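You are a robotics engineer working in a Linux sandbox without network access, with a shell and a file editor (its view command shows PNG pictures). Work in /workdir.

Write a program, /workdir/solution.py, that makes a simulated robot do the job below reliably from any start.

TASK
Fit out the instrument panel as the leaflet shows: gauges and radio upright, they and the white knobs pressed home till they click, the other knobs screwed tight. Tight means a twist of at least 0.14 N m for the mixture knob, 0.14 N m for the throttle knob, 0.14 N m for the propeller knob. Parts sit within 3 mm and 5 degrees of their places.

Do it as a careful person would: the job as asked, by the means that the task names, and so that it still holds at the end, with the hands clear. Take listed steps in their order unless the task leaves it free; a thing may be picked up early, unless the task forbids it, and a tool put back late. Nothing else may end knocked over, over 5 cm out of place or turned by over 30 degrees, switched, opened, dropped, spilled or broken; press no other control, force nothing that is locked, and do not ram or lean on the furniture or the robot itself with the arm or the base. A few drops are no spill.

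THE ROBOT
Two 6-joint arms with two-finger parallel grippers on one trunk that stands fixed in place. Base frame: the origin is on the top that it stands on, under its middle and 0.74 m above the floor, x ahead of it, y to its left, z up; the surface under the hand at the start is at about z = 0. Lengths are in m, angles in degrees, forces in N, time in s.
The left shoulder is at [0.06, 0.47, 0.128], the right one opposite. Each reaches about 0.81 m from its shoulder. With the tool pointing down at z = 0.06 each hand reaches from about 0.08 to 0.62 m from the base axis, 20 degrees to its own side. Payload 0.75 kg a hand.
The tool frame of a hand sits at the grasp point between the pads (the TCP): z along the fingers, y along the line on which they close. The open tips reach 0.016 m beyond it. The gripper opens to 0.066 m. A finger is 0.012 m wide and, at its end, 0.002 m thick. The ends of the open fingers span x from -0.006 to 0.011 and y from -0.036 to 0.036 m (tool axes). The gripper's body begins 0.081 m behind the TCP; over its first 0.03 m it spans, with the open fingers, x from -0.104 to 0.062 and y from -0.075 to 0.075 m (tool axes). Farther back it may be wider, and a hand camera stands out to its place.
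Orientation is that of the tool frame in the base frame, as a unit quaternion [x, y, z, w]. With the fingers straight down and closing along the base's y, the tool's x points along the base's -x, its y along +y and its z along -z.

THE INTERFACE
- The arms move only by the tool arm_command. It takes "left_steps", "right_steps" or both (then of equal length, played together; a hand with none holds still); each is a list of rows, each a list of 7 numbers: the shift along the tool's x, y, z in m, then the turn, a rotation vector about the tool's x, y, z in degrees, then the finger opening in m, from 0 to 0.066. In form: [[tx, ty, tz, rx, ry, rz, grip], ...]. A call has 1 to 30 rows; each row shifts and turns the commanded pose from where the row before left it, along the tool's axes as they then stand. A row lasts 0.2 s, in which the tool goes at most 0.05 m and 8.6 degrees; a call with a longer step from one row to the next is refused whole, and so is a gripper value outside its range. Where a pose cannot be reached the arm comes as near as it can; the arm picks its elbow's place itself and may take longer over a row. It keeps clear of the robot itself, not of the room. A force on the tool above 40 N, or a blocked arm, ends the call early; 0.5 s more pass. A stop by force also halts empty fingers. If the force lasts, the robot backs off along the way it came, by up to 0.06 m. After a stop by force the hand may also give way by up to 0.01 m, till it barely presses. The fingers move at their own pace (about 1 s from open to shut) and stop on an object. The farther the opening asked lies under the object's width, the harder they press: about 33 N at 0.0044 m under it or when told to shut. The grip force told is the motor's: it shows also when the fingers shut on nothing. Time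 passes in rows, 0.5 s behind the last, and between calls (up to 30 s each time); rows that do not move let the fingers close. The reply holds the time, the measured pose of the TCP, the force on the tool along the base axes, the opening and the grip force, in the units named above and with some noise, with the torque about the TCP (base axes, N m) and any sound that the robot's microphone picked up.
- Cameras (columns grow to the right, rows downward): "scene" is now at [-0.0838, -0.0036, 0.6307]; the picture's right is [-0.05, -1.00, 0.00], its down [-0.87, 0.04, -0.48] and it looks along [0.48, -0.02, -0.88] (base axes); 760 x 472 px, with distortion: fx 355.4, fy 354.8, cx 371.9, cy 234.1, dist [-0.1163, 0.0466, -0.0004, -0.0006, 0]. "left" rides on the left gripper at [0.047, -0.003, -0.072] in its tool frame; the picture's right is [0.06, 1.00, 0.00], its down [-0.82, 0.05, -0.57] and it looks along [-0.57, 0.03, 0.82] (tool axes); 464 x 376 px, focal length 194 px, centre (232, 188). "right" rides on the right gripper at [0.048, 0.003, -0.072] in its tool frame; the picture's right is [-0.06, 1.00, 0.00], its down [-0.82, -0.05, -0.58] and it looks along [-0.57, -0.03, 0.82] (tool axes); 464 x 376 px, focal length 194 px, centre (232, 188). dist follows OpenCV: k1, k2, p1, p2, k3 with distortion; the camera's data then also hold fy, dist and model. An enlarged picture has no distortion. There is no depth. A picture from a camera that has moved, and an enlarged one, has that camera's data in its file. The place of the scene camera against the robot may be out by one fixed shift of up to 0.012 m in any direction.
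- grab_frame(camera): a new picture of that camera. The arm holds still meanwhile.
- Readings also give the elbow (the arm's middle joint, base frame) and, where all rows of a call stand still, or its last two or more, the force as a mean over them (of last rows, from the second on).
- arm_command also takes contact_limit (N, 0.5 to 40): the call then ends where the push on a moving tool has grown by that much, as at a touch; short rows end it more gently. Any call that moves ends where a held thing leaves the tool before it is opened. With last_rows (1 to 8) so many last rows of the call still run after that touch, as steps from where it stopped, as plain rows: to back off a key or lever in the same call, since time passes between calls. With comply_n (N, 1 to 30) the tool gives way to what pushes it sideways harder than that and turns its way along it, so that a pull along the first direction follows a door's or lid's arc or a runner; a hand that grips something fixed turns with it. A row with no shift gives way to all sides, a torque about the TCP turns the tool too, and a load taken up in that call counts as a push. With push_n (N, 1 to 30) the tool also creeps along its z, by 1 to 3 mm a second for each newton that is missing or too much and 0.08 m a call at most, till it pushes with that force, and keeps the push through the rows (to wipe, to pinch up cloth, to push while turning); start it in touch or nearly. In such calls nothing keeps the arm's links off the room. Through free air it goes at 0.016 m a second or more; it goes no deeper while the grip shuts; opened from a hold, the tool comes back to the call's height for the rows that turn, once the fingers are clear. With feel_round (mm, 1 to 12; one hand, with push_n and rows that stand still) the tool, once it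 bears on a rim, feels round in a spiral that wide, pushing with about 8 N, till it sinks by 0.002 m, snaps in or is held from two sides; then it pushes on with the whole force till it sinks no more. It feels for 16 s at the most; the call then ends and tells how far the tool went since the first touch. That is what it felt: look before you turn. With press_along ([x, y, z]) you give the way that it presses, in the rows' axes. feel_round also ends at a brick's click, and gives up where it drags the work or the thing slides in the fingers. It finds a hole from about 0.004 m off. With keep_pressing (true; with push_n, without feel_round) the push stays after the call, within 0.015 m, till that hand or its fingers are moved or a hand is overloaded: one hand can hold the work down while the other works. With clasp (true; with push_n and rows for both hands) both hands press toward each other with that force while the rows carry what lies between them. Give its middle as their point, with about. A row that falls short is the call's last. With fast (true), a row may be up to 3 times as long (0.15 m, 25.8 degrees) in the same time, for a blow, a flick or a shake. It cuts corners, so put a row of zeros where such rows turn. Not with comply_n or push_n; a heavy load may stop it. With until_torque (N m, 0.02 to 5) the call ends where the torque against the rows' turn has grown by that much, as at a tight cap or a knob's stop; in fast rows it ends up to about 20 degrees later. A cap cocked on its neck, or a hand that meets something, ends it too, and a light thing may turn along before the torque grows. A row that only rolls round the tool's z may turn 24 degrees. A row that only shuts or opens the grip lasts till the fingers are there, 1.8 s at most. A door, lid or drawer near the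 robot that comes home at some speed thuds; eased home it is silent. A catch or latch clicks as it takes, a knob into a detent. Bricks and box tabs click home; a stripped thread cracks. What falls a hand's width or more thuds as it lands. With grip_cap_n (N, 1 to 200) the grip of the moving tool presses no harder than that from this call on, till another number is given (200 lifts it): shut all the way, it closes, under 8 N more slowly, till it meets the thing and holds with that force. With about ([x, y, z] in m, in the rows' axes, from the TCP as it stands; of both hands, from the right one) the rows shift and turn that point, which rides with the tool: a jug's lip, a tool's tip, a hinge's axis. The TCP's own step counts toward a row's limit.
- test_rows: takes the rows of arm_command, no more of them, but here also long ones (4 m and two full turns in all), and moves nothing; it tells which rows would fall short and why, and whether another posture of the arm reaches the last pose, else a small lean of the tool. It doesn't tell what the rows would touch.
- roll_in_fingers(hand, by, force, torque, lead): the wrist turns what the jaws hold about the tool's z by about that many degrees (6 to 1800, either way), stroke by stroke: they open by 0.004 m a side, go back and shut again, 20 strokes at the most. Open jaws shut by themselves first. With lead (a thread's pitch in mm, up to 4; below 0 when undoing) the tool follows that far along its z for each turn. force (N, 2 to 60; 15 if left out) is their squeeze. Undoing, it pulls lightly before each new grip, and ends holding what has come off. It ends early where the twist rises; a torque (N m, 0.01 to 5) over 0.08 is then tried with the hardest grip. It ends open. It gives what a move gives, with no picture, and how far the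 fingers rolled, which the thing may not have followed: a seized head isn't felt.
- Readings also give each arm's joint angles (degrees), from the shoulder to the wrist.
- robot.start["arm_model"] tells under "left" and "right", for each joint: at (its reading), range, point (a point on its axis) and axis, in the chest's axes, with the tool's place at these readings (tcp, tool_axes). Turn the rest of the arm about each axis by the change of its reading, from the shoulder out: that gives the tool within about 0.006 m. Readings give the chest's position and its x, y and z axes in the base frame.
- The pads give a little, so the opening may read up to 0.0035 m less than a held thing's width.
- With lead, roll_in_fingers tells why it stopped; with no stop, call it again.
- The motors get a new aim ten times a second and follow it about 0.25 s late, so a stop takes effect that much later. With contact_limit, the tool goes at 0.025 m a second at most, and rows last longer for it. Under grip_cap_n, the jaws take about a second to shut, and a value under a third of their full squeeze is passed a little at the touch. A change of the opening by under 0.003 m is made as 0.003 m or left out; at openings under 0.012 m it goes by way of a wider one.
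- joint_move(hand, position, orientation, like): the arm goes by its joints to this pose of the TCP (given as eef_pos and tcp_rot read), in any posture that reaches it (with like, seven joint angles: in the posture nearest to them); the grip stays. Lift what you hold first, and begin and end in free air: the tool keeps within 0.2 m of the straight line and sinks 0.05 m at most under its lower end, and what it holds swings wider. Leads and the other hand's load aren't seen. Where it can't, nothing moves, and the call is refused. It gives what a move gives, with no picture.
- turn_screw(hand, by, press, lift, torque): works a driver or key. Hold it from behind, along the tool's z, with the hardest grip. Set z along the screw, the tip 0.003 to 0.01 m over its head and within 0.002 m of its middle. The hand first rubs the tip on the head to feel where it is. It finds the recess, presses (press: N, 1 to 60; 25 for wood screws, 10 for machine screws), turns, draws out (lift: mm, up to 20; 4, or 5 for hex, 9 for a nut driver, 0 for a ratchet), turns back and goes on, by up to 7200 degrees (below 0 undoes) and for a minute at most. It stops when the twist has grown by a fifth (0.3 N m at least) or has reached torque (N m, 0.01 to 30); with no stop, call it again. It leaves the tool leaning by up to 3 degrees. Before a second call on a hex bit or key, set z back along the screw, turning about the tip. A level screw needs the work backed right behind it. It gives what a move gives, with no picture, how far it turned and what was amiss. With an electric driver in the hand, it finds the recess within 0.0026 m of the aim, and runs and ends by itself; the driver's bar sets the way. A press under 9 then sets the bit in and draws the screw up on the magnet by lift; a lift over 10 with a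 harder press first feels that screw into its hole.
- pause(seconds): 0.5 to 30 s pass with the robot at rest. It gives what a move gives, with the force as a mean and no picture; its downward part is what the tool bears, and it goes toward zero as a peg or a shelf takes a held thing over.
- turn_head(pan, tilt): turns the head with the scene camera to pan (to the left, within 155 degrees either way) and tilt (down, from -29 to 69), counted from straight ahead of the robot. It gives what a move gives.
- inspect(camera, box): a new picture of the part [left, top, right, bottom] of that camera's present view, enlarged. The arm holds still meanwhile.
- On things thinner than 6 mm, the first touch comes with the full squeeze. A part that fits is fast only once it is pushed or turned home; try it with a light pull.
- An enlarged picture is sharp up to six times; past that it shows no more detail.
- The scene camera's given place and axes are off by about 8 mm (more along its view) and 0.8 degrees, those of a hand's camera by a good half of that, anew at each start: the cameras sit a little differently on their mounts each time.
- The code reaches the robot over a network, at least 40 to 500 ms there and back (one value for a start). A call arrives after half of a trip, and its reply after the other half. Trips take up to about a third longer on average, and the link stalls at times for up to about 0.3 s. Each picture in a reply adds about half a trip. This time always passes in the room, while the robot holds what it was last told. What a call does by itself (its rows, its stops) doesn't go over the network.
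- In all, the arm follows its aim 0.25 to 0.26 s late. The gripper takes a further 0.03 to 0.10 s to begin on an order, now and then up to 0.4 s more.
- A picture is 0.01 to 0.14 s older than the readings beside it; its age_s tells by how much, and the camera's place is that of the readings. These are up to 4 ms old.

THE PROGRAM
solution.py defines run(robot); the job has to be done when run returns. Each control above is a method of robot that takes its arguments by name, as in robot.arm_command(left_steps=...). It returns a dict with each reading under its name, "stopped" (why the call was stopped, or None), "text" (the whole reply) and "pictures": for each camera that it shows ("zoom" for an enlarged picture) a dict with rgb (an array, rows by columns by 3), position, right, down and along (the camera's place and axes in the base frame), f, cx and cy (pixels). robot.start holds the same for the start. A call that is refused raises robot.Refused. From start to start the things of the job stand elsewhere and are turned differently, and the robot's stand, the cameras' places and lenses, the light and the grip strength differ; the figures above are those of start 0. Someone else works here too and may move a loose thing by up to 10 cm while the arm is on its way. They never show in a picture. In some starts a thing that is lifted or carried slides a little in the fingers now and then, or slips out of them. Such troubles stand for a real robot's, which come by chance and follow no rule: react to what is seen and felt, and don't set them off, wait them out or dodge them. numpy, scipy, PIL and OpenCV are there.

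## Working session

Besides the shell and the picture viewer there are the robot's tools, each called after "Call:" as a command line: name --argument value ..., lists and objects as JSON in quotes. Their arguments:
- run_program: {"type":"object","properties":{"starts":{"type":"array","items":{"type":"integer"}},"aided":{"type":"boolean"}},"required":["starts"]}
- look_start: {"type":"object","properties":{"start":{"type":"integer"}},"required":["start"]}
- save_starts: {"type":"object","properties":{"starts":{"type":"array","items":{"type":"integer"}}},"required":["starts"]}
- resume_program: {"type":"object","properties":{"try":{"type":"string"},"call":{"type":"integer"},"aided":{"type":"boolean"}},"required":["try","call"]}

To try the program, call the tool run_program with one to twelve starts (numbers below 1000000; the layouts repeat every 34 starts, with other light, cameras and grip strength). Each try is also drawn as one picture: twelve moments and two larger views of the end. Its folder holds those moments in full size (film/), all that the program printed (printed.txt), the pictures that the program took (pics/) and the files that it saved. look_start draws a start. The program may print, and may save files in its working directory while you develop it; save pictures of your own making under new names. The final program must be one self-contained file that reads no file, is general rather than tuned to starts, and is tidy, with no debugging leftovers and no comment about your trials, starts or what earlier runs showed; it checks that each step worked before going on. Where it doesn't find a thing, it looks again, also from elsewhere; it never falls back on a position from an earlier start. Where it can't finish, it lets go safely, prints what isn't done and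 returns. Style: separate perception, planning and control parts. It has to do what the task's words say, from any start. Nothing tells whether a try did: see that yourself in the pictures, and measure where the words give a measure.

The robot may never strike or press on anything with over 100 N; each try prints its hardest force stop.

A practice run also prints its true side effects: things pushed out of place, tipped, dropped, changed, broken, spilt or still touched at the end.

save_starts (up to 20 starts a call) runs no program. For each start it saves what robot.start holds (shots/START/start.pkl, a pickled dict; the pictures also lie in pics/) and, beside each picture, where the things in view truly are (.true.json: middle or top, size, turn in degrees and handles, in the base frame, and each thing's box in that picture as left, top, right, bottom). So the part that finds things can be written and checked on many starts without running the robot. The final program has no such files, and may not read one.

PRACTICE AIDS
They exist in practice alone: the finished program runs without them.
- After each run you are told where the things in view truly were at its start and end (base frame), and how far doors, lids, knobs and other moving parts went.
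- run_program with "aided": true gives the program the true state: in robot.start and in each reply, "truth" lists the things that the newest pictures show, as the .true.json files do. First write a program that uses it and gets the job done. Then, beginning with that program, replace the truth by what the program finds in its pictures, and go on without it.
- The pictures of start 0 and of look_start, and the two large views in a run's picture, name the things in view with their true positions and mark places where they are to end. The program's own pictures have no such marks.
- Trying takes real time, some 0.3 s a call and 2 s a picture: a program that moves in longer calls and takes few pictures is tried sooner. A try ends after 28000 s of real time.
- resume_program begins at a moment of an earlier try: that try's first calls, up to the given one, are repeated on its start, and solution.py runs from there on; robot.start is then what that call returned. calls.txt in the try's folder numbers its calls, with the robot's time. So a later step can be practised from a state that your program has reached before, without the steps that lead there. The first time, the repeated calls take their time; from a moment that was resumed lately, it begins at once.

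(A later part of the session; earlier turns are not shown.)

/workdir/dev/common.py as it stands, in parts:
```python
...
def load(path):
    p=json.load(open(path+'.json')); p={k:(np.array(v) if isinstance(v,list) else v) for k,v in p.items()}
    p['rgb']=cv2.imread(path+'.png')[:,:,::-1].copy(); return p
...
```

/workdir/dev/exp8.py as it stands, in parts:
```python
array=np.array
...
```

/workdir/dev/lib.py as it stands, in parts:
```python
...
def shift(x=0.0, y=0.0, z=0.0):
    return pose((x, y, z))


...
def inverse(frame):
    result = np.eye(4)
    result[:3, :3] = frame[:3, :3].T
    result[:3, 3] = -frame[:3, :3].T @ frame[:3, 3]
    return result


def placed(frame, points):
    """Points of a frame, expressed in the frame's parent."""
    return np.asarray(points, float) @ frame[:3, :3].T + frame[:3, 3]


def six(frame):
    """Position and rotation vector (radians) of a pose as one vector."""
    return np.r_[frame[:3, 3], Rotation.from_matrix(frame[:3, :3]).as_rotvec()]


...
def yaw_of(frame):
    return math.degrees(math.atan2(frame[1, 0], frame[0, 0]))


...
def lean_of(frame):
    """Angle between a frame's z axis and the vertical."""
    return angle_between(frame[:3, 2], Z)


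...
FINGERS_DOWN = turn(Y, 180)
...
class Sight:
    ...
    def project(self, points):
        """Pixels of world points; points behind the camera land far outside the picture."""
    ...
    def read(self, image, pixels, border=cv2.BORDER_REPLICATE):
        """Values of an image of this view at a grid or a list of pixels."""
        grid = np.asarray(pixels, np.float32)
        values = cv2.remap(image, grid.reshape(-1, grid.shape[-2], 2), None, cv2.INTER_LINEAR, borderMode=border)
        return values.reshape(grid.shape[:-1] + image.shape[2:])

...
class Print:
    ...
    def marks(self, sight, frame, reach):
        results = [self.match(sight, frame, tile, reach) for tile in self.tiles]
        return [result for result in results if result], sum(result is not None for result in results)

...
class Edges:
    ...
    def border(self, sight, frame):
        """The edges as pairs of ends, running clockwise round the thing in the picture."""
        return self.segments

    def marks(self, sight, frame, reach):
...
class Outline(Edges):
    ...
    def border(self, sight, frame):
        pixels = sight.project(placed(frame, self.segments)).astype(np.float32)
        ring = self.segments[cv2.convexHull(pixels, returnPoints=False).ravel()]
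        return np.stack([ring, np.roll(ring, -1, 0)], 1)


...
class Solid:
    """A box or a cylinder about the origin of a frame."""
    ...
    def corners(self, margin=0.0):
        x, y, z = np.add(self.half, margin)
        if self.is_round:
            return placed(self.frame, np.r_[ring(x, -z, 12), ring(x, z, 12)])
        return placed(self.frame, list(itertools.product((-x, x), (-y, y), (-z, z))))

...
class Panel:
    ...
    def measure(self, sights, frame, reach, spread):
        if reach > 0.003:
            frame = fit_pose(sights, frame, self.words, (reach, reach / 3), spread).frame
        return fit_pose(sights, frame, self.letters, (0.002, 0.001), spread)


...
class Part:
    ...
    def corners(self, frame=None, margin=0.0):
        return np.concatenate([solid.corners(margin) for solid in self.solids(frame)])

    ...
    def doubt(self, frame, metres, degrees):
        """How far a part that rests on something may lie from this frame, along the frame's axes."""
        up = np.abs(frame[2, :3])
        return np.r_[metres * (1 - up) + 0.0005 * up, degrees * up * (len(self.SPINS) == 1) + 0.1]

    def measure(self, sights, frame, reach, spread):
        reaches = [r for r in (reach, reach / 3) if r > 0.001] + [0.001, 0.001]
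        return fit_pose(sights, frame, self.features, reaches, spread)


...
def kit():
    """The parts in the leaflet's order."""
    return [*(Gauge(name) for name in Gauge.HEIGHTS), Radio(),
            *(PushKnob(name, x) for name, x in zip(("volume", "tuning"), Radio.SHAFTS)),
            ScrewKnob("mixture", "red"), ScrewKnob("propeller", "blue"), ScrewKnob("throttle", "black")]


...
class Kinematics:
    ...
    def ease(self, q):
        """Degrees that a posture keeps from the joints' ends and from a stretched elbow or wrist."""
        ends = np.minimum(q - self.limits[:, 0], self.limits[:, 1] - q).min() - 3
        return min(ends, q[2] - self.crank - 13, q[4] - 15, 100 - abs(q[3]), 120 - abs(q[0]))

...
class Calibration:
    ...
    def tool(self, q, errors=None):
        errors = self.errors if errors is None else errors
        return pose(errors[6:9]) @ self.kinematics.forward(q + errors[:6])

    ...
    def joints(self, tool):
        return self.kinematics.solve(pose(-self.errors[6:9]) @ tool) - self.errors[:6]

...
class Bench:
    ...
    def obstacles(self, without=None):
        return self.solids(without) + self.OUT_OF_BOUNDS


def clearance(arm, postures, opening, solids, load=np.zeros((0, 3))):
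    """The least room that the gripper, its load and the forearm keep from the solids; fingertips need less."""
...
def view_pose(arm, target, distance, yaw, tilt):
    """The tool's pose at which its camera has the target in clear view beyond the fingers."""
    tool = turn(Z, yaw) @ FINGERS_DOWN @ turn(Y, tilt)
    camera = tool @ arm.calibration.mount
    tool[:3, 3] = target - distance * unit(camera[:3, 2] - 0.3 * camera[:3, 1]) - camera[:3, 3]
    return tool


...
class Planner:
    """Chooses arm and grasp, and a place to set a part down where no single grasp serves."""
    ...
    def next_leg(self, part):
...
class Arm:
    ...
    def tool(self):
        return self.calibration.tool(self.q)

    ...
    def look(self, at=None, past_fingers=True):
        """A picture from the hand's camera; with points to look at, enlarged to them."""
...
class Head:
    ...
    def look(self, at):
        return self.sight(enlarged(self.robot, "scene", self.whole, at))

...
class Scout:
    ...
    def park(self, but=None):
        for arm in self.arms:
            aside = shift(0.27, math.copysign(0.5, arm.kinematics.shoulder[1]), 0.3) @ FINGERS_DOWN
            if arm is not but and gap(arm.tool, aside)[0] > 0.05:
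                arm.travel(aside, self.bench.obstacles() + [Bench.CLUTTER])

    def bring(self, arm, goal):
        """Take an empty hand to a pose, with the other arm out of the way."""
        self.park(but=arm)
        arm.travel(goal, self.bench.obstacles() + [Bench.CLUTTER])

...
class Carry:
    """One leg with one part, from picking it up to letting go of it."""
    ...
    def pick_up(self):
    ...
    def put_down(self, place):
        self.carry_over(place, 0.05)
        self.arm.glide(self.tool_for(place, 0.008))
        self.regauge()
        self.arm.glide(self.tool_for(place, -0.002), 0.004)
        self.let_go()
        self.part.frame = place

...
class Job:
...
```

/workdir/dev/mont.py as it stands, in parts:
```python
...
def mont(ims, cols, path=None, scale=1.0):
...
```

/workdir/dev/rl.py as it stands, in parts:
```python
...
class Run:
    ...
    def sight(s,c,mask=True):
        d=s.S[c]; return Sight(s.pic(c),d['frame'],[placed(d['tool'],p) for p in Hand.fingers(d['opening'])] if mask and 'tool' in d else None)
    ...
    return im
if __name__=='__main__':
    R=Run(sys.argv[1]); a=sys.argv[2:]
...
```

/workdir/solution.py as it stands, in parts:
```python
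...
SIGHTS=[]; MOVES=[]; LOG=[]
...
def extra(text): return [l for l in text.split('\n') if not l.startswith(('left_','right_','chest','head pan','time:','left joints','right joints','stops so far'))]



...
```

View /workdir/tmp/m.png

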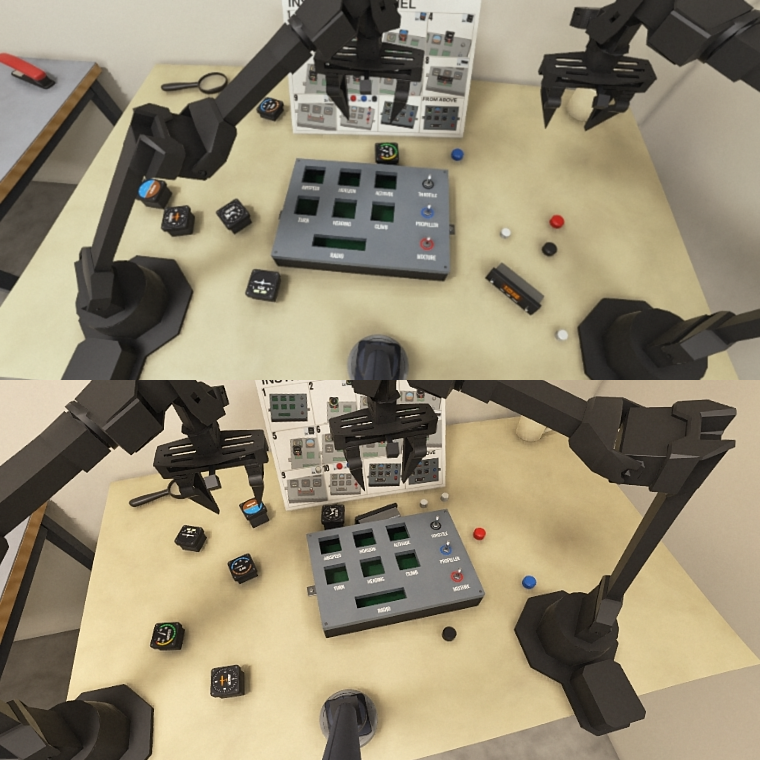

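```bash
cd /workdir/dev; cat > trace.py <<'E'
# ---- dev layer: logging, tracing, part subsets, resume ----
import pickle, time, traceback, copyreg
np.set_printoptions(precision=4,suppress=True,linewidth=170)
ONLY=None; STATE=None; SIGHTS=[]; MOVES=[]; LOG=[]; TR=[]; STATES={}; BASE=[0]
class Log:
    def __init__(s,robot):
        s.r=robot; s.items=[('start',{},s.strip(robot.start))]; s.Refused=robot.Refused; s.start=robot.start; s.truth={}; s.keep(robot.start); s.time=0
    def keep(s,r):
        for t in r.get('truth',[]) or []: s.truth[t['name']]=t
        s.time=r.get('time',getattr(s,'time',0))
    def strip(s,r):
        d=dict(r); d['pictures']={c:{k:v for k,v in p.items() if k!='rgb'} for c,p in r.get('pictures',{}).items()}
        return d
    def __getattr__(s,name):
        f=getattr(s.r,name)
        def g(**kw):
            t=time.time()
            r=f(**kw); d=s.strip(r); d['real']=time.time()-t
            s.items.append((name,kw,d)); s.keep(r)
            e=[l for l in r.get('text','').split('\n') if l.startswith(('heard','stopped')) and 'None' not in l] if name!='grab_frame' else []
            if r.get('heard') or r.get('stopped'): tr('      !',r.get('heard'),r.get('stopped'))
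            return r
        return g
    def save(s):
        for n,o in(('log',s.items),('sights',SIGHTS),('moves',MOVES),('states',STATES)): pickle.dump(o,open(n+'.pkl','wb'))
        open('trace.txt','w').write('\n'.join(TR)+'\n')
def n_(): return len(LOG[0].items)-1
def tr(*a): TR.append('%4d '%n_()+' '.join(str(x) for x in a))
def mm(T): v=six(T); return '['+' '.join('%.1f'%x for x in np.r_[v[:3]*1000,np.degrees(v[3:])])+']'
def at(T): return None if T is None else '(%.0f %.0f %.1f y%.0f l%.1f)'%(*(T[:3,3]*1000),yaw_of(T),lean_of(T))
def dw(a,b):
    d=a@inverse(b); return '['+' '.join('%.1f'%x for x in np.r_[(a-b)[:3,3]*1000,np.degrees(six(d)[3:])])+']'
def wrap(cls,name,before=None,after=None):
    f=getattr(cls,name)
    def g(self,*a,**k):
        if before: before(self,*a,**k)
        r=f(self,*a,**k)
        if after: after(self,r,*a,**k)
        return r
    setattr(cls,name,g)
wrap(Arm,'look',after=lambda s,r,*a,**k: SIGHTS.append(dict(call=n_(),hand=s.hand,frame=r.frame,tool=s.tool,q=s.q,opening=s.opening)))
wrap(Head,'look',after=lambda s,r,*a,**k: SIGHTS.append(dict(call=n_(),frame=r.frame)))
wrap(Arm,'send',after=lambda s,r,aims,**o: MOVES.append(dict(call=n_(),hand=s.hand,aim=aims[-1],q=s.q,tool=s.tool,way=s.way.copy(),ok=r,opt=o,n=len(aims))))
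def force(arm): return np.round(LOG[0].items[-1][2].get(arm.hand+'_wrist_force',[0]),0)
wrap(Arm,'settle',after=lambda s,r,goal,*a,**k: tr('      settle',dw(s.tool,goal)))
wrap(Arm,'travel',after=lambda s,r,goal,*a,**k: tr('      travel',s.hand,at(goal@FINGERS_DOWN),dw(s.tool,goal)))
wrap(Arm,'press',after=lambda s,r,q,f: tr('      press',f,force(s),at(s.tool@FINGERS_DOWN)))
wrap(Arm,'set_grip',after=lambda s,r,o,**k: tr('      grip',round(o,4),'->',s.opening))
wrap(Arm,'twist',after=lambda s,r,a,*b,**k: tr('      twist',round(a),'->',round(s.twist_angle,1),k,at(s.tool@FINGERS_DOWN)))
def _m(s,r,sights,frame,reach,spread):
    if len(TR) and DEPTH[0]==0: tr('      measure',s.name,'%d/%d'%(r.agreeing,r.in_view),at(r.frame),'moved',dw(r.frame,frame)); SIGHTS[-1].setdefault('fits',[]).append((s.name,frame,r.frame))
DEPTH=[0]; wrap(Part,'measure',after=_m)
_fp=find_part
def find_part(part,views,others):
    DEPTH[0]+=1
    try: r=_fp(part,views,others)
    finally: DEPTH[0]-=1
    T=[t for t in (LOG[0].items[-1][2].get('truth') or [])+list(LOG[0].truth.values()) if t['name'].split()[0]==part.name.split()[0] and 'radio knob'!=t['name']]
    tr('    found',part.name,at(r),'truth',(T[0]['centre'],T[0]['yaw']) if T else ''); SIGHTS[-1].setdefault('fits',[]).append((part.name,r,r))
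    return r
wrap(Scout,'panel_seen_by',after=lambda s,r,*a,**k: tr('      panel',dw(r,s.bench.panel.frame)))
wrap(Scout,'find_fixtures',after=lambda s,r: tr('panel',at(s.bench.panel.frame),'leaflet',at(s.bench.leaflet[1].frame)))
wrap(Scout,'calibrate',after=lambda s,r,a: tr('calibrated',a.hand,a.calibration.errors[:6].round(1),(a.calibration.errors[6:12]*1000).round(1),np.degrees(a.calibration.errors[12:]).round(1)))
for _n in('survey','sweep'): wrap(Scout,_n,before=lambda s,*a,_n=_n: tr('  '+_n))
wrap(Carry,'run',before=lambda s: tr('  LEG',s.part.name,s.arm.hand,'tilt',s.grasp.tilt,'w',s.grasp.width,'merit %.0f'%s.leg.merit,at(s.leg.start),'->',at(s.leg.end),'home' if s.leg.ends_home else ''))
for _n in [n for n,v in vars(Carry).items() if callable(v) and not n.startswith('_') and n not in('run','measure','regauge','check_grip','tool_for','clicked','height_over','regrip')]:
    wrap(Carry,_n,before=lambda s,*a,_n=_n,**k: tr('    '+_n))
wrap(Carry,'height_over',after=lambda s,r,home: tr('      over home',dw(s.arm.tool@s.held,home)))
def state(job):
    A=[{k:v for k,v in vars(a).items() if k not in('robot','calibration','kinematics')} for a in job.arms]
    C=[{k:v for k,v in vars(a.calibration).items() if k!='kinematics'} for a in job.arms]
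    st=dict(job.robot.start); st.pop('truth',None)
    st['pictures']={c:dict(p,rgb=None,shape=np.shape(p['rgb'])) for c,p in st['pictures'].items()}
    return pickle.dumps(dict(arms=A,cal=C,start=st,panel=job.bench.panel.frame,leaflet=[vars(s) for s in job.bench.leaflet],parts=[(p.frame,p.fitted) for p in job.bench.parts],head=job.scout.head.error))
_fit=Job.fit
def fit(self,part):
    if ONLY and part.name.split()[0] not in ONLY or part.fitted: return None if part.fitted else 'skipped'
    STATES[n_()+BASE[0]]=state(self); tr('PART',part.name,'call',n_()+BASE[0],'t=%.0f'%LOG[0].time,'real %.0f'%(time.time()-T0)); r=_fit(self,part); LOG[0].save(); return r
Job.fit=fit
_print=print
def print(*a):
    tr('PRINT',*a)
    if 'skipped' not in str(a): _print(n_(),*a)
T0=time.time(); _run=run
def run(robot):
    R=Log(robot); LOG.append(R)
    if STATE:
        S=pickle.loads(base64.b64decode(STATE)); R.start=S['start']
        for p in R.start['pictures'].values(): p['rgb']=np.zeros(p['shape'],np.uint8)
        _fpan=find_panel; globals()['find_panel']=lambda s:S['panel']
        def prepare(job):
            globals()['find_panel']=_fpan
            for a,A,C in zip(job.arms,S['arms'],S['cal']): vars(a).update(A); vars(a.calibration).update(C)
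            job.bench.leaflet=[Solid(**s) for s in S['leaflet']]; job.scout.head.error=S['head']
            for p,(f,k) in zip(job.bench.parts,S['parts']): p.frame,p.fitted=f,k
        Job.prepare=prepare
    try: _run(R)
    finally: tr('END t=%.0f'%R.time,'real %.0f'%(time.time()-T0)); R.save()
E
cat > build.py <<'E'
# build.py            -> dev/lib.py only
# build.py final      -> solution.py = src
# build.py dev [only=a,b] [resume=RUN:CALL] [extra.py ...]
import sys,glob,os,pickle,base64
os.chdir('/workdir')
parts=[open(f).read().strip('\n') for f in sorted(glob.glob('src/*.py'))]
def join(ps): return '\n\n\n'.join(ps)+'\n'
open('dev/lib.py','w').write(join(parts))
if len(sys.argv)>1:
    for a in sys.argv[1:]:
        if a=='dev': parts.append(open('dev/trace.py').read())
        elif a.startswith('only='): parts.append('ONLY=%r'%a[5:].split(','))
        elif a.startswith('resume='):
            r,c=a[7:].split(':'); d=glob.glob(f'runs/{r}*')[0]; S=pickle.load(open(d+'/states.pkl','rb'))
            b=base64.b64encode(S[int(c)]).decode(); parts.append('BASE[0]=%s\nSTATE="""\n%s"""'%(c,'\n'.join(b[i:i+100] for i in range(0,len(b),100))))
        elif a!='final': parts.append(open('dev/'+a).read())
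    open('solution.py','w').write(join(parts))
E
python3 build.py dev; python3 -c "
import ast;ast.parse(open('/workdir/solution.py').read())"; cd ..; python3 -c "import solution"
```

```text
(no output)
```

Call:
run_program --starts '[4]' --aided true

```text
start 4: the program ran to its end; ended at 1215 s after 941 calls; force stops 7, the hardest at 43 N; side effects: none; picture: runs/015_start4/film.png
truly, at the start (base frame, m): airspeed gauge middle [0.382, 0.288, 0.017], turned 134.0 degrees; horizon gauge middle [0.223, 0.311, 0.023], turned 70.0 degrees; altitude gauge middle [0.413, 0.455, 0.02], turned -32.0 degrees; turn gauge middle [0.545, 0.312, 0.018], turned -26.0 degrees; heading gauge middle [0.279, 0.456, 0.021], turned -145.0 degrees; climb gauge middle [0.108, 0.28, 0.015], turned -80.0 degrees; radio module middle [0.196, -0.347, 0.016], turned 83.0 degrees; radio knob middle [0.394, -0.17, 0.007], turned 45.0 degrees; radio knob middle [0.312, -0.225, 0.007], turned -78.0 degrees; mixture knob middle [0.451, -0.098, 0.01], turned -129.0 degrees; throttle knob middle [0.479, -0.15, 0.01], turned 23.0 degrees; propeller knob middle [0.178, -0.189, 0.01], turned -165.0 degrees; leaflet middle [0.633, -0.001, 0.133], turned -83.0 degrees
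truly, at the end (base frame, m): airspeed gauge middle [0.366, 0.168, 0.047], turned -90.0 degrees; horizon gauge middle [0.366, 0.092, 0.041], turned -91.0 degrees; altitude gauge middle [0.366, 0.016, 0.044], turned -90.0 degrees; turn gauge middle [0.288, 0.168, 0.045], turned -90.0 degrees; heading gauge middle [0.288, 0.092, 0.042], turned -90.0 degrees; climb gauge middle [0.288, 0.016, 0.048], turned -90.0 degrees; radio module middle [0.21, -0.334, 0.016], turned -1.0 degrees; radio knob middle [0.394, -0.17, 0.007], turned 45.0 degrees; radio knob middle [0.201, 0.049, 0.011], turned -49.0 degrees; mixture knob middle [0.224, -0.072, 0.084], turned -69.0 degrees; throttle knob middle [0.364, -0.072, 0.084], turned 58.0 degrees; propeller knob middle [0.294, -0.072, 0.084], turned 134.0 degrees
73 Fitted the airspeed gauge
102 Fitted the horizon gauge
173 Fitted the altitude gauge
215 Fitted the turn gauge
242 Fitted the heading gauge
272 Fitted the climb gauge
275 Trouble: the radio is no longer where it was seen
290 Trouble: the radio is no longer where it was seen
305 Trouble: the radio is no longer where it was seen
320 Trouble: the radio is no longer where it was seen
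335 Trouble: the radio is no longer where it was seen
350 Trouble: the radio is no longer where it was seen
365 Trouble: the radio is no longer where it was seen
380 Trouble: the radio is no longer where it was seen
395 Trouble: the radio is no longer where it was seen
415 Trouble: the radio is not where the hand expects it
424 Not done: the radio: the radio is not where the hand expects it
434 Trouble: the volume knob is not where the hand expects it
460 Trouble: the fingers do not get round the volume knob
481 Trouble: the fingers do not get round the volume knob
502 Trouble: the fingers do not get round the volume knob
524 Trouble: the volume knob is not where the hand expects it
552 Trouble: the volume knob is not where the hand expects it
580 Trouble: the volume knob is not where the hand expects it
606 Trouble: the volume knob is not where the hand expects it
632 Trouble: the fingers do not get round the volume knob
653 Trouble: the fingers do not get round the volume knob
657 Not done: the volume knob: the fingers do not get round the volume knob
707 Trouble: the tuning knob is not where the hand expects it
711 Not done: the tuning knob: the tuning knob is not where the hand expects it
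785 Fitted the mixture knob
863 Fitted the propeller knob
936 Trouble: the fingers do not hold the throttle knob
940 Not done: the throttle knob: the fingers do not hold the throttle knob
```

```bash
cd /workdir/runs/015_start4; sed -n 1,150p trace.txt | cut -c1-170; tail -1 trace.txt
```

```text
   3       travel left (270 500 300.0 y0 l0.0) [0.1 -1.8 0.8 -0.2 0.1 -0.2]
   4       travel right (270 -500 300.0 y0 l0.0) [1.6 0.5 -1.4 0.2 0.2 0.2]
   7 panel (292 44 51.0 y-90 l0.0) leaflet (653 -1 15.0 y8 l0.0)
   7   survey
  15     found airspeed gauge (382 282 33.1 y134 l0.0) truth ([0.382, 0.288, 0.017], 134.0)
  15     found horizon gauge (223 304 45.1 y70 l0.0) truth ([0.223, 0.311, 0.023], 70.0)
  15     found altitude gauge (412 449 39.0 y-31 l0.0) truth ([0.413, 0.455, 0.02], -32.0)
  15     found turn gauge (544 307 36.0 y-25 l0.0) truth ([0.545, 0.312, 0.018], -26.0)
  15     found heading gauge (278 450 42.0 y-145 l0.0) truth ([0.279, 0.456, 0.021], -145.0)
  15     found climb gauge (108 272 30.0 y-80 l0.0) truth ([0.108, 0.28, 0.015], -80.0)
  15     found radio (213 -354 18.4 y84 l80.5) truth ([0.196, -0.347, 0.016], 83.0)
  15     found volume knob (396 -174 14.6 y-0 l0.0) truth 
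  15     found tuning knob (315 -230 14.7 y0 l0.0) truth 
  15     found mixture knob (453 -102 20.0 y0 l0.0) truth ([0.451, -0.098, 0.01], -129.0)
  15     found propeller knob (181 -194 20.2 y-0 l0.0) truth ([0.178, -0.189, 0.01], -165.0)
  15     found throttle knob (481 -154 20.0 y0 l0.0) truth ([0.479, -0.15, 0.01], 23.0)
  16       travel left (286 55 159.6 y-61 l0.0) [-1.1 0.7 -0.6 0.2 0.3 0.4]
  18       travel left (250 20 148.8 y29 l20.0) [-1.2 -0.9 -1.0 0.3 0.4 -0.2]
  20       travel left (315 56 157.3 y29 l20.0) [1.3 1.0 -0.2 0.0 -0.6 0.4]
  22       travel left (270 33 157.3 y-151 l20.0) [0.3 -0.3 0.5 -0.3 0.0 -0.1]
  24       travel left (335 68 148.8 y-151 l20.0) [0.4 1.6 -4.0 0.4 -0.4 0.3]
  25 calibrated left [-0.6  0.   0.4  0.5  1.9  1.2] [ 7.4 -6.1 -0.2 -0.4  2.3  9. ] [-0.2  0.1 -0.3]
  26       travel left (270 500 300.0 y0 l0.0) [1.8 0.5 0.1 0.2 0.1 0.1]
  27       travel right (287 33 159.6 y66 l0.0) [-0.4 0.5 0.0 0.3 0.0 0.1]
  29       travel right (336 -18 148.8 y154 l20.0) [0.9 0.1 -0.7 0.0 -0.4 -0.0]
  31       travel right (269 34 157.3 y155 l20.0) [-1.9 -0.1 -0.8 0.1 0.5 0.2]
  33       travel right (316 14 157.3 y-25 l20.0) [1.2 0.7 -5.7 -0.4 0.2 0.3]
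  35       travel right (249 26 148.8 y-26 l20.0) [0.2 1.8 0.3 0.3 0.2 0.3]
  36 calibrated right [ 0.6  0.4 -0.8 -0.7 -0.1  2.5] [ 3.4 -6.8 -0.6 -3.5 -0.1  3.5] [-0.2 -0.3  0.1]
  36 PART airspeed gauge call 36 t=81 real 116
  36   LEG airspeed gauge left tilt 0 w 0.054 merit 27 (382 282 33.1 y134 l0.0) -> (368 163 62.5 y-90 l0.0) home
  36     approach
  37       travel right (270 -500 300.0 y0 l0.0) [0.4 1.6 -0.4 -0.1 0.2 0.0]
  38       travel left (380 280 102.1 y-136 l0.0) [1.4 0.4 -0.3 0.1 -0.3 0.1]
  39     found airspeed gauge (383 283 32.3 y134 l0.0) truth ([0.382, 0.288, 0.017], 134.0)
  39     pick_up
  41       measure airspeed gauge 12/12 (383 283 31.7 y134 l0.1) moved [-0.0 -0.3 -0.6 0.1 0.0 0.0]
  42       settle [-0.0 0.5 -0.6 -0.1 -0.0 -0.1]
  43       grip 0 -> 0.0529
  44       measure airspeed gauge 10/10 (382 283 31.9 y134 l0.2) moved [-1.1 0.3 0.2 0.1 0.1 0.0]
  45     snap_in
  45     carry_over
  46       travel left (370 163 111.2 y0 l0.1) [-0.0 0.6 0.6 0.3 0.0 -0.4]
  47       measure airspeed gauge 10/10 (367 163 104.2 y-90 l0.3) moved [-0.1 -0.0 -0.4 0.0 -0.1 0.1]
  47     line_up
  48       panel [-0.5 0.2 -0.7 0.0 0.0 -0.0]
  54       settle [0.8 1.9 -0.6 -0.1 -0.1 0.3]
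  55       measure airspeed gauge 10/10 (368 165 86.1 y-89 l0.2) moved [-0.3 0.6 -0.6 0.3 0.1 0.1]
  56       panel [-0.6 0.4 -0.4 0.0 0.0 -0.0]
  59       settle [-0.0 -0.0 0.1 -0.1 -0.1 -0.3]
  60       measure airspeed gauge 10/10 (367 163 87.3 y-90 l0.1) moved [-0.2 0.2 -0.3 0.0 -0.1 0.1]
  62       measure airspeed gauge 10/10 (367 163 75.2 y-90 l0.3) moved [-0.1 0.1 -0.4 0.0 0.1 -0.0]
  62       over home [0.1 -0.1 13.1 0.2 -0.2 -0.6]
  63     press_till_click
  64       press 8 [ 9. -7. 19.] (370 162 69.9 y1 l0.1)
  65       press 15 [ 7. -5. 21.] (370 162 69.8 y0 l0.2)
  66       press 22 [ 8. -7. 28.] (369 162 69.6 y0 l0.2)
  67       ! snap stopped in row 1 (left hand): the force on the tool passed its limit at 40 N (the readings are from after the stop); the commanded pose is now the measu
  67       press 29 [ 2. -2.  3.] (370 163 69.0 y1 l0.4)
  67     let_go
  69       grip 0.066 -> 0.0659
  71     sits_home
  72       panel [-0.2 0.5 -0.5 0.0 0.0 -0.0]
  73       measure airspeed gauge 12/12 (368 163 62.1 y-90 l0.0) moved [0.1 0.0 0.0 0.0 0.0 0.1]
  73 PRINT Fitted the airspeed gauge
  73 PART horizon gauge call 73 t=121 real 173
  73   LEG horizon gauge left tilt 0 w 0.054 merit 27 (223 304 45.1 y70 l0.0) -> (368 87 62.5 y-90 l0.0) home
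  73     approach
  74       travel left (224 307 114.1 y70 l0.0) [0.3 -0.2 -1.1 0.2 0.1 -0.6]
  75     found horizon gauge (224 305 44.6 y70 l0.0) truth ([0.223, 0.311, 0.023], 70.0)
  75     pick_up
  77       measure horizon gauge 12/12 (223 305 43.6 y70 l0.4) moved [-0.2 -0.3 -0.9 -0.1 -0.4 -0.0]
  80       settle [0.6 -0.1 -0.1 -0.2 0.1 0.2]
  81       grip 0 -> 0.0529
  82       measure horizon gauge 10/10 (224 305 44.8 y70 l0.7) moved [1.1 -0.2 1.1 0.1 -0.3 0.1]
  83     snap_in
  83     carry_over
  84       travel left (368 84 125.1 y-90 l0.6) [-2.4 -0.3 -2.1 -0.2 0.4 -0.3]
  85       measure horizon gauge 10/10 (366 86 113.8 y-90 l0.3) moved [-0.1 -0.1 -0.1 0.1 -0.1 0.1]
  85     line_up
  86       panel [-0.2 0.3 -0.4 0.0 -0.0 -0.0]
  90       settle [0.2 0.2 0.4 0.2 -0.1 -0.2]
  91       measure horizon gauge 11/11 (368 87 99.9 y-90 l0.2) moved [-0.4 -0.2 -0.2 0.0 0.1 0.1]
  93       measure horizon gauge 11/11 (367 87 86.2 y-90 l0.2) moved [-0.3 -0.1 -0.0 -0.1 0.1 0.0]
  93       over home [-0.6 -0.1 24.1 0.1 -0.1 -0.3]
  94     press_till_click
  95       press 8 [  8. -10.  18.] (368 84 71.2 y-90 l0.6)
  96       ! snap None
  96       press 15 [ 11. -10.  20.] (368 84 70.0 y-90 l0.6)
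  96     let_go
  98       grip 0.066 -> 0.0659
 100     sits_home
 101       panel [0.0 0.3 -0.2 0.1 -0.0 0.0]
 102       measure horizon gauge 12/12 (368 87 62.1 y-90 l0.6) moved [0.2 0.1 -0.3 0.2 0.5 -0.6]
 102 PRINT Fitted the horizon gauge
 102 PART altitude gauge call 102 t=151 real 208
 102   LEG altitude gauge left tilt 0 w 0.054 merit 27 (412 449 39.0 y-31 l0.0) -> (369 11 62.5 y-90 l0.0) home
 102     approach
 103       travel left (415 447 108.0 y-31 l0.0) [-0.2 -0.4 -1.3 -0.2 -0.1 0.1]
 104     found altitude gauge (412 451 38.6 y-31 l0.0) truth ([0.413, 0.455, 0.02], -32.0)
 104     pick_up
 106       measure altitude gauge 12/12 (413 451 37.5 y-31 l0.1) moved [0.8 -0.5 -1.1 0.0 0.1 -0.1]
 108       settle [-0.1 0.6 -0.8 -0.1 -0.0 0.1]
 109       grip 0 -> 0.0529
 110       measure altitude gauge 10/10 (414 452 37.5 y-31 l0.2) moved [0.9 1.7 0.0 0.1 0.0 0.6]
 111     snap_in
 111     carry_over
 112       travel left (369 8 117.5 y-90 l0.1) [0.4 -0.2 11.8 -0.8 -0.6 -0.2]
 113       measure altitude gauge 10/10 (369 10 121.6 y-90 l1.0) moved [-0.3 0.1 -0.2 -0.0 0.0 0.0]
 113     line_up
 114       panel [0.1 0.2 -0.1 0.0 -0.0 0.0]
 120       settle [-1.7 -0.2 -0.9 0.0 0.4 -0.3]
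 121       measure altitude gauge 10/10 (367 10 92.8 y-90 l0.3) moved [-0.1 -0.2 -0.1 -0.0 -0.1 0.1]
 122       panel [0.1 0.1 -0.1 0.0 0.0 0.0]
 127       settle [-1.8 -0.1 0.1 0.0 0.2 0.2]
 128       measure altitude gauge 10/10 (367 11 93.9 y-89 l0.3) moved [0.3 -0.2 0.0 0.0 0.1 0.1]
 129       panel [0.2 0.2 -0.4 0.0 0.0 0.0]
 134       settle [-1.6 -0.8 -0.1 -0.5 0.2 0.2]
 135       measure altitude gauge 10/10 (367 9 93.2 y-89 l0.5) moved [-0.2 -0.5 -0.2 -0.0 -0.0 -0.0]
 137       measure altitude gauge 10/10 (366 10 89.8 y-90 l0.2) moved [-0.1 0.0 -0.1 0.6 0.1 0.1]
 137       over home [-2.3 -1.3 27.8 -0.0 0.2 -0.2]
 139       measure altitude gauge 10/10 (370 12 97.6 y-90 l0.2) moved [-0.1 -0.2 0.1 0.0 0.1 -0.0]
 139     line_up
 140       panel [-0.0 0.3 -0.2 0.0 0.0 0.0]
 146       settle [0.2 0.9 1.8 -0.1 -0.2 -0.3]
 147       measure altitude gauge 10/10 (369 12 96.3 y-90 l0.1) moved [-0.1 -0.0 0.7 -0.0 0.2 0.1]
 148       panel [-0.1 0.2 -0.3 0.0 0.0 0.0]
 153       settle [-0.2 -0.7 4.6 -0.1 -0.3 -0.3]
 154       measure altitude gauge 10/10 (368 10 98.1 y-90 l0.3) moved [-0.4 -0.3 -0.2 0.0 0.1 -0.1]
 155       panel [-0.1 0.1 -0.3 0.0 0.0 0.0]
 161       settle [0.1 0.5 1.7 0.1 -0.0 0.2]
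 162       measure altitude gauge 10/10 (369 11 95.1 y-89 l0.2) moved [0.1 -0.1 -0.3 -0.0 0.1 0.0]
 164       measure altitude gauge 10/10 (369 11 80.6 y-89 l0.6) moved [-0.0 0.1 -0.2 -0.1 0.1 0.0]
 164       over home [0.6 0.2 18.5 -0.4 0.5 0.3]
 165     press_till_click
 166       press 8 [ 4. -6. 15.] (369 8 70.4 y-90 l0.6)
 167       ! snap None
 167       press 15 [ 14. -22.  24.] (369 9 69.0 y-90 l0.8)
 167     let_go
 169       grip 0.066 -> 0.0655
 171     sits_home
 172       panel [-0.3 0.2 -0.2 0.0 0.0 0.1]
 173       measure altitude gauge 12/12 (369 11 62.2 y-90 l0.2) moved [0.2 -0.0 -0.1 -0.1 0.1 -0.4]
 173 PRINT Fitted the altitude gauge
 173 PART turn gauge call 173 t=208 real 262
 173   LEG turn gauge left tilt 0 w 0.054 merit 27 (544 307 36.0 y-25 l0.0) -> (290 162 62.5 y-90 l0.0) home
 173     approach
 174       travel left (545 309 105.0 y65 l0.0) [1.1 3.7 -1.2 0.2 0.0 0.3]
 175     found turn gauge (545 308 35.5 y-26 l0.0) truth ([0.545, 0.312, 0.018], -26.0)
 175     pick_up
 941 END t=1215 real 1248
```

View /workdir/runs/015_start4/film.png

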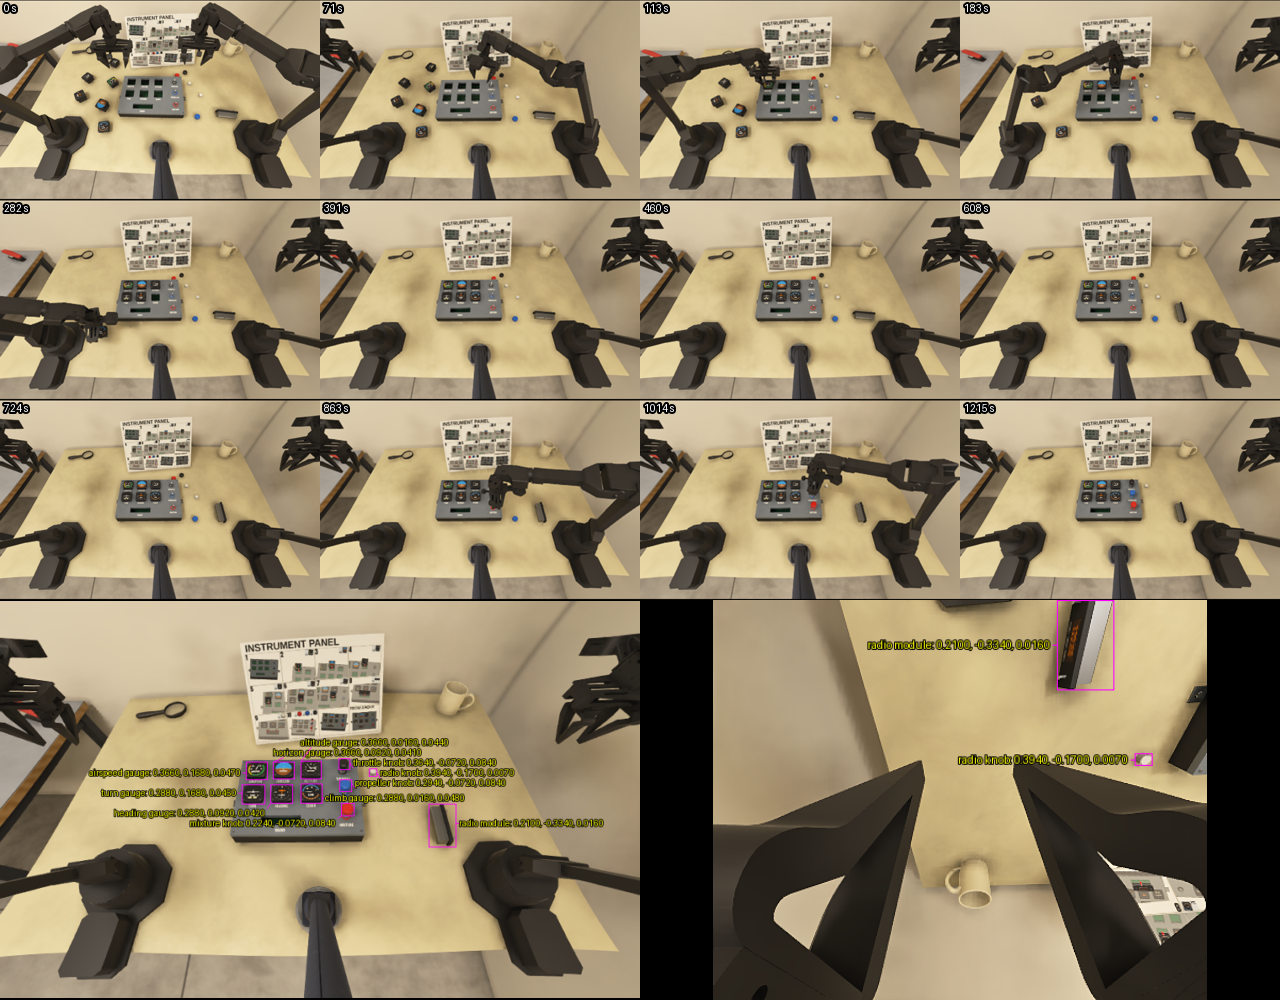

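```bash
cd /workdir/runs/015_start4; awk '$1>=272 && $1<=276 || $1>=408 && $1<=462' trace.txt | grep -v "found \(mix\|prop\|thro\)" | cut -c1-150; cd ../../dev; python3 rl.py 015 274 410 412 415 432 434 457 458
```

```text
 272       measure climb gauge 12/12 (291 10 62.2 y-90 l0.1) moved [0.1 -0.1 -0.2 -0.1 0.0 -0.0]
 272 PRINT Fitted the climb gauge
 272 PART radio call 272 t=302 real 354
 272   LEG radio right tilt 48 w 0.006 merit 24 (213 -354 18.4 y84 l80.5) -> (213 -354 34.0 y0 l0.0) 
 272     approach
 273       travel left (270 500 300.0 y0 l0.0) [-0.7 0.8 -0.6 0.2 0.5 0.2]
 274       travel right (228 -315 90.8 y174 l32.5) [0.8 -0.1 -3.4 -0.5 0.5 -0.1]
 275     found radio None truth ([0.196, -0.347, 0.016], 83.0)
 275 PRINT Trouble: the radio is no longer where it was seen
 275     give_up
 408     found radio (212 -354 18.5 y84 l80.6) truth ([0.196, -0.347, 0.016], 83.0)
 408     found volume knob (315 -230 14.7 y-0 l0.0) truth 
 408     found tuning knob (396 -174 14.6 y0 l0.0) truth 
 408   LEG radio right tilt 48 w 0.006 merit 25 (212 -354 18.5 y84 l80.6) -> (212 -354 34.0 y0 l0.0) 
 408     approach
 409       travel right (228 -315 90.5 y174 l32.6) [-0.3 -0.0 -0.3 -0.1 0.2 -0.0]
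 410     found radio (218 -356 18.4 y80 l81.1) truth ([0.196, -0.347, 0.016], 83.0)
 410     pick_up
 412       measure radio 24/59 (214 -354 18.3 y83 l79.8) moved [-3.3 1.3 -0.1 -5.7 -0.4 3.3]
 413       settle [0.3 -0.2 -0.2 0.2 0.2 -0.0]
 414       grip 0 -> 0.0046
 415       measure radio 12/45 (214 -355 18.5 y83 l82.0) moved [0.1 -0.0 0.2 -2.4 2.5 -0.6]
 415 PRINT Trouble: the radio is not where the hand expects it
 415     give_up
 419       travel right (255 -366 79.2 y90 l32.6) [-0.1 -0.6 -1.1 -0.0 0.1 0.4]
 420     let_go
 422       grip 0.02 -> 0.0197
 424 PRINT Not done: the radio: the radio is not where the hand expects it
 424 PART volume knob call 424 t=532 real 575
 424   LEG volume knob right tilt -24 w 0.0186 merit 28 (315 -230 14.7 y-0 l0.0) -> (214 126 76.5 y60 l0.0) home
 424     approach
 425       travel right (308 -230 80.3 y0 l24.0) [-0.9 0.3 -0.6 -0.1 0.4 -0.1]
 426     found volume knob (316 -231 15.7 y-0 l0.0) truth 
 426     pick_up
 428       measure volume knob 126/180 (316 -230 15.2 y-0 l0.2) moved [0.0 0.1 -0.5 0.1 0.2 0.0]
 432       settle [-0.7 -0.6 0.6 -0.2 0.4 0.3]
 433       grip 0 -> 0.0174
 434       measure volume knob 52/144 (315 -231 17.3 y-0 l0.2) moved [-1.4 -0.6 2.1 -0.1 -0.0 0.0]
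 434 PRINT Trouble: the volume knob is not where the hand expects it
 434     give_up
 438       travel right (310 -233 71.8 y0 l23.7) [-0.3 -2.1 -0.2 -0.0 0.1 -0.7]
 439     let_go
 441       grip 0.0326 -> 0.0323
 443   survey
 444       travel right (270 -500 300.0 y0 l0.0) [-0.3 1.6 0.0 -0.0 -0.3 0.3]
 452     found radio (215 -353 17.8 y-1 l80.5) truth ([0.21, -0.334, 0.016], -1.0)
 452     found volume knob (396 -174 14.7 y-0 l0.0) truth 
 452     found tuning knob (317 -232 14.7 y-0 l0.0) truth 
 452   LEG volume knob right tilt -24 w 0.0186 merit 28 (396 -174 14.7 y90 l0.0) -> (214 126 76.5 y60 l0.0) home
 452     approach
 453       travel right (396 -181 80.3 y90 l24.0) [-0.8 -1.8 -0.5 -0.1 -0.0 0.2]
 454     found volume knob (398 -175 15.1 y0 l0.0) truth 
 454     pick_up
 456       measure volume knob 146/180 (399 -159 3.8 y90 l0.3) moved [0.6 15.5 -11.4 -0.4 -0.1 -0.0]
 458       ! None stopped in row 1 (right hand): the force on the tool passed its limit at 43 N (the readings are from after the stop); the commanded 
 460       settle [5.6 0.7 9.0 0.9 -1.3 -0.4]
 460 PRINT Trouble: the fingers do not get round the volume knob
 460     give_up
 462       grip 0.0326 -> 0.0323
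```

View /workdir/tmp/m.png

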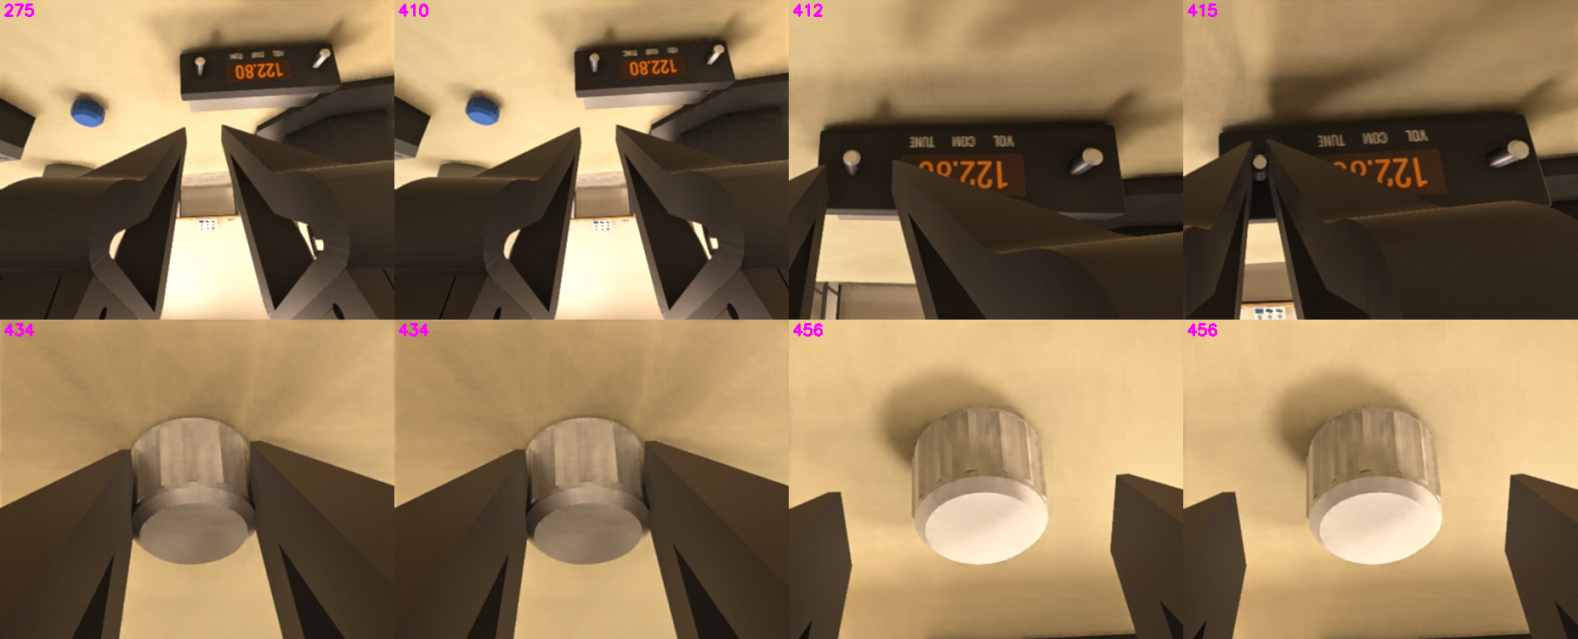

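```bash
cd /workdir/dev; cat > ov.py <<'E'
from rl import *
def overlay(S,part,frame,reach=0.001,size=460,feats=None,crop=None):
    im=np.ascontiguousarray(S.rgb[...,::-1].clip(0,255).astype(np.uint8)); im=(im*(0.75+0.25*S.clear[...,None])).astype(np.uint8)
    px=S.project(part.corners(frame) if crop is None else crop); c=(px.min(0)+px.max(0))/2; r=(px.max(0)-px.min(0)).max()*0.6; k=size/2/r
    M=np.array([[k,0,size/2-k*c[0]],[0,k,size/2-k*c[1]]]); im=cv2.warpAffine(im,M,(size,size),flags=cv2.INTER_CUBIC)
    f=lambda p:tuple(int(v) for v in (M[:,:2]@p+M[:,2])*16)
    for ft in feats or part.features:
        if isinstance(ft,Edges):
            for a,b in S.project(placed(frame,ft.border(S,frame))): cv2.line(im,f(a),f(b),(0,255,0),1,cv2.LINE_AA,4)
        for pt,pix,w in ft.marks(S,frame,reach)[0]:
            p=S.project(placed(frame,pt)); ok=np.linalg.norm(w@(p-pix))<4
            cv2.circle(im,f(pix),24 if isinstance(ft,Edges) else 50,(255,0,0) if ok else (0,0,255),-1,cv2.LINE_AA,4)
    return im
if __name__=='__main__':
    R=Run(sys.argv[1]); K={p.name:p for p in kit()}; ims=[]
    for c in map(int,sys.argv[2:]):
        S=R.sight(c)
        for n,f0,f in R.S[c].get('fits',[]):
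            if f is not None: im=overlay(S,K[n],f); cv2.putText(im,str(c),(4,18),0,0.6,(255,0,255),2); ims.append(im)
    mont(ims,min(len(ims),3 if len(ims)<7 else 4),'/workdir/tmp/m.png',1 if len(ims)<7 else 0.8)
E
python3 ov.py 015 410 412 415; python3 - <<'E'
import pickle
L=pickle.load(open('/workdir/runs/015_start4/log.pkl','rb'))
for t in L[0][2]['truth']:
    if 'radio' in t['name'] or 'mixt' in t['name']: print(t)
E
```

```text
{'name': 'radio module', 'centre': [0.196, -0.347, 0.016], 'size': [0.11, 0.034, 0.046], 'yaw': 83.0, 'tilt': 80, 'foot_top_z': [-0.004, 0.037]}
{'name': 'radio knob', 'centre': [0.394, -0.17, 0.007], 'size': [0.019, 0.018, 0.014], 'yaw': 45.0, 'tilt': 0, 'foot_top_z': [0.0, 0.015]}
{'name': 'radio knob', 'centre': [0.312, -0.225, 0.007], 'size': [0.019, 0.018, 0.014], 'yaw': -78.0, 'tilt': 0, 'foot_top_z': [0.0, 0.015]}
{'name': 'mixture knob', 'centre': [0.451, -0.098, 0.01], 'size': [0.028, 0.027, 0.02], 'yaw': -129.0, 'tilt': 0, 'foot_top_z': [0.0, 0.02]}
```

View /workdir/tmp/m.png

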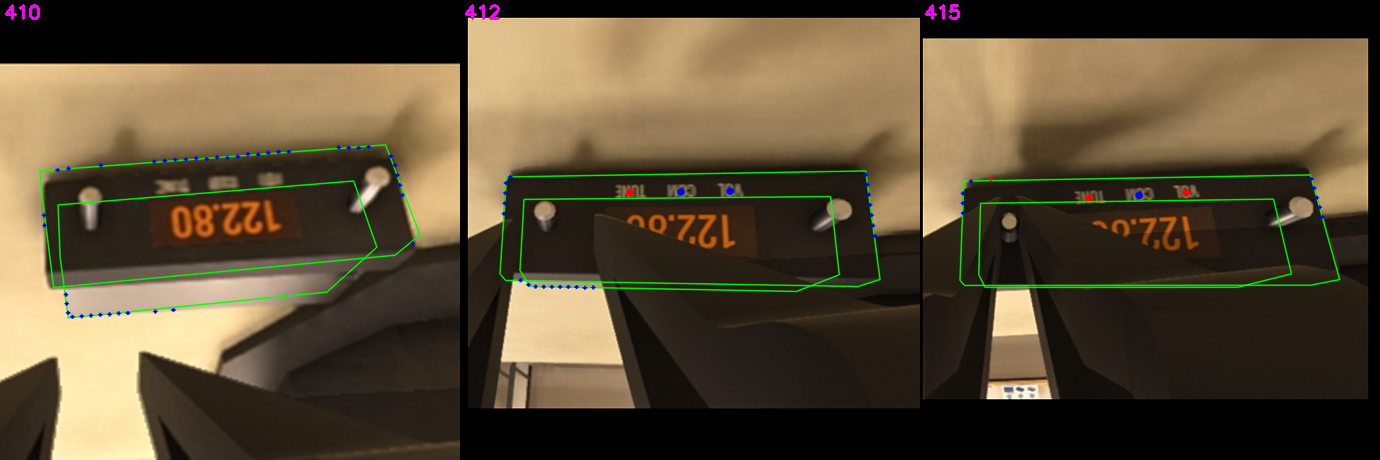

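```bash
cd /workdir/dev; cat > exp9.py <<'E'
def work(job):
    job.prepare(); B=job.bench; sc=job.scout; P={p.name:p for p in B.parts}; radio=P['radio']; arm=job.arms[1]
    def views(part,dist,combos,zoomout=0.006):
        for yaw,tilt in combos:
            T=view_pose(arm,part.frame[:3,3],dist,yaw_of(part.frame)+yaw,tilt); q=arm.calibration.joints(T)
            if arm.kinematics.ease(q)>3 and clearance(arm,[q],0.066,B.obstacles())>0.01:
                arm.grip=0.066; sc.bring(arm,T); arm.look(part.corners(None,zoomout)); SIGHTS[-1]['fits']=[(part.name,part.frame,part.frame)]; tr('view',part.name,yaw,tilt)
    views(radio,0.17,[(90,45),(60,45),(120,45),(90,25),(90,0),(270,20),(0,20),(180,20)])
    views(P['tuning knob'],0.15,[(0,-20),(0,0),(0,25),(90,0),(180,0),(180,25)])
    leg=job.planner.next_leg(radio); c=Carry(radio,leg,sc); arm.grip=leg.grasp.opening
    sc.bring(arm,shift(z=Planner.LIFT)@leg.start@leg.grasp.frame); arm.look()
    def regauge(): arm.look(radio.corners(arm.tool@c.held,0.008)); SIGHTS[-1]['fits']=[(radio.name,arm.tool@c.held,arm.tool@c.held)]
    c.regauge=regauge; c.measure=lambda frame,reach,spread: radio.measure([arm.look(radio.corners(frame,0.008))],frame,reach,radio.doubt(frame,0.003,3)).frame
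    c.pick_up(); c.put_down(leg.end)
    views(radio,0.16,[(y,t) for y in(90,180,270,0) for t in(-25,0,25)],0.012)
    sc.park()
Job.work=work
E
python3 build.py dev resume=015:272 exp9.py
```

```text
(no output)
```

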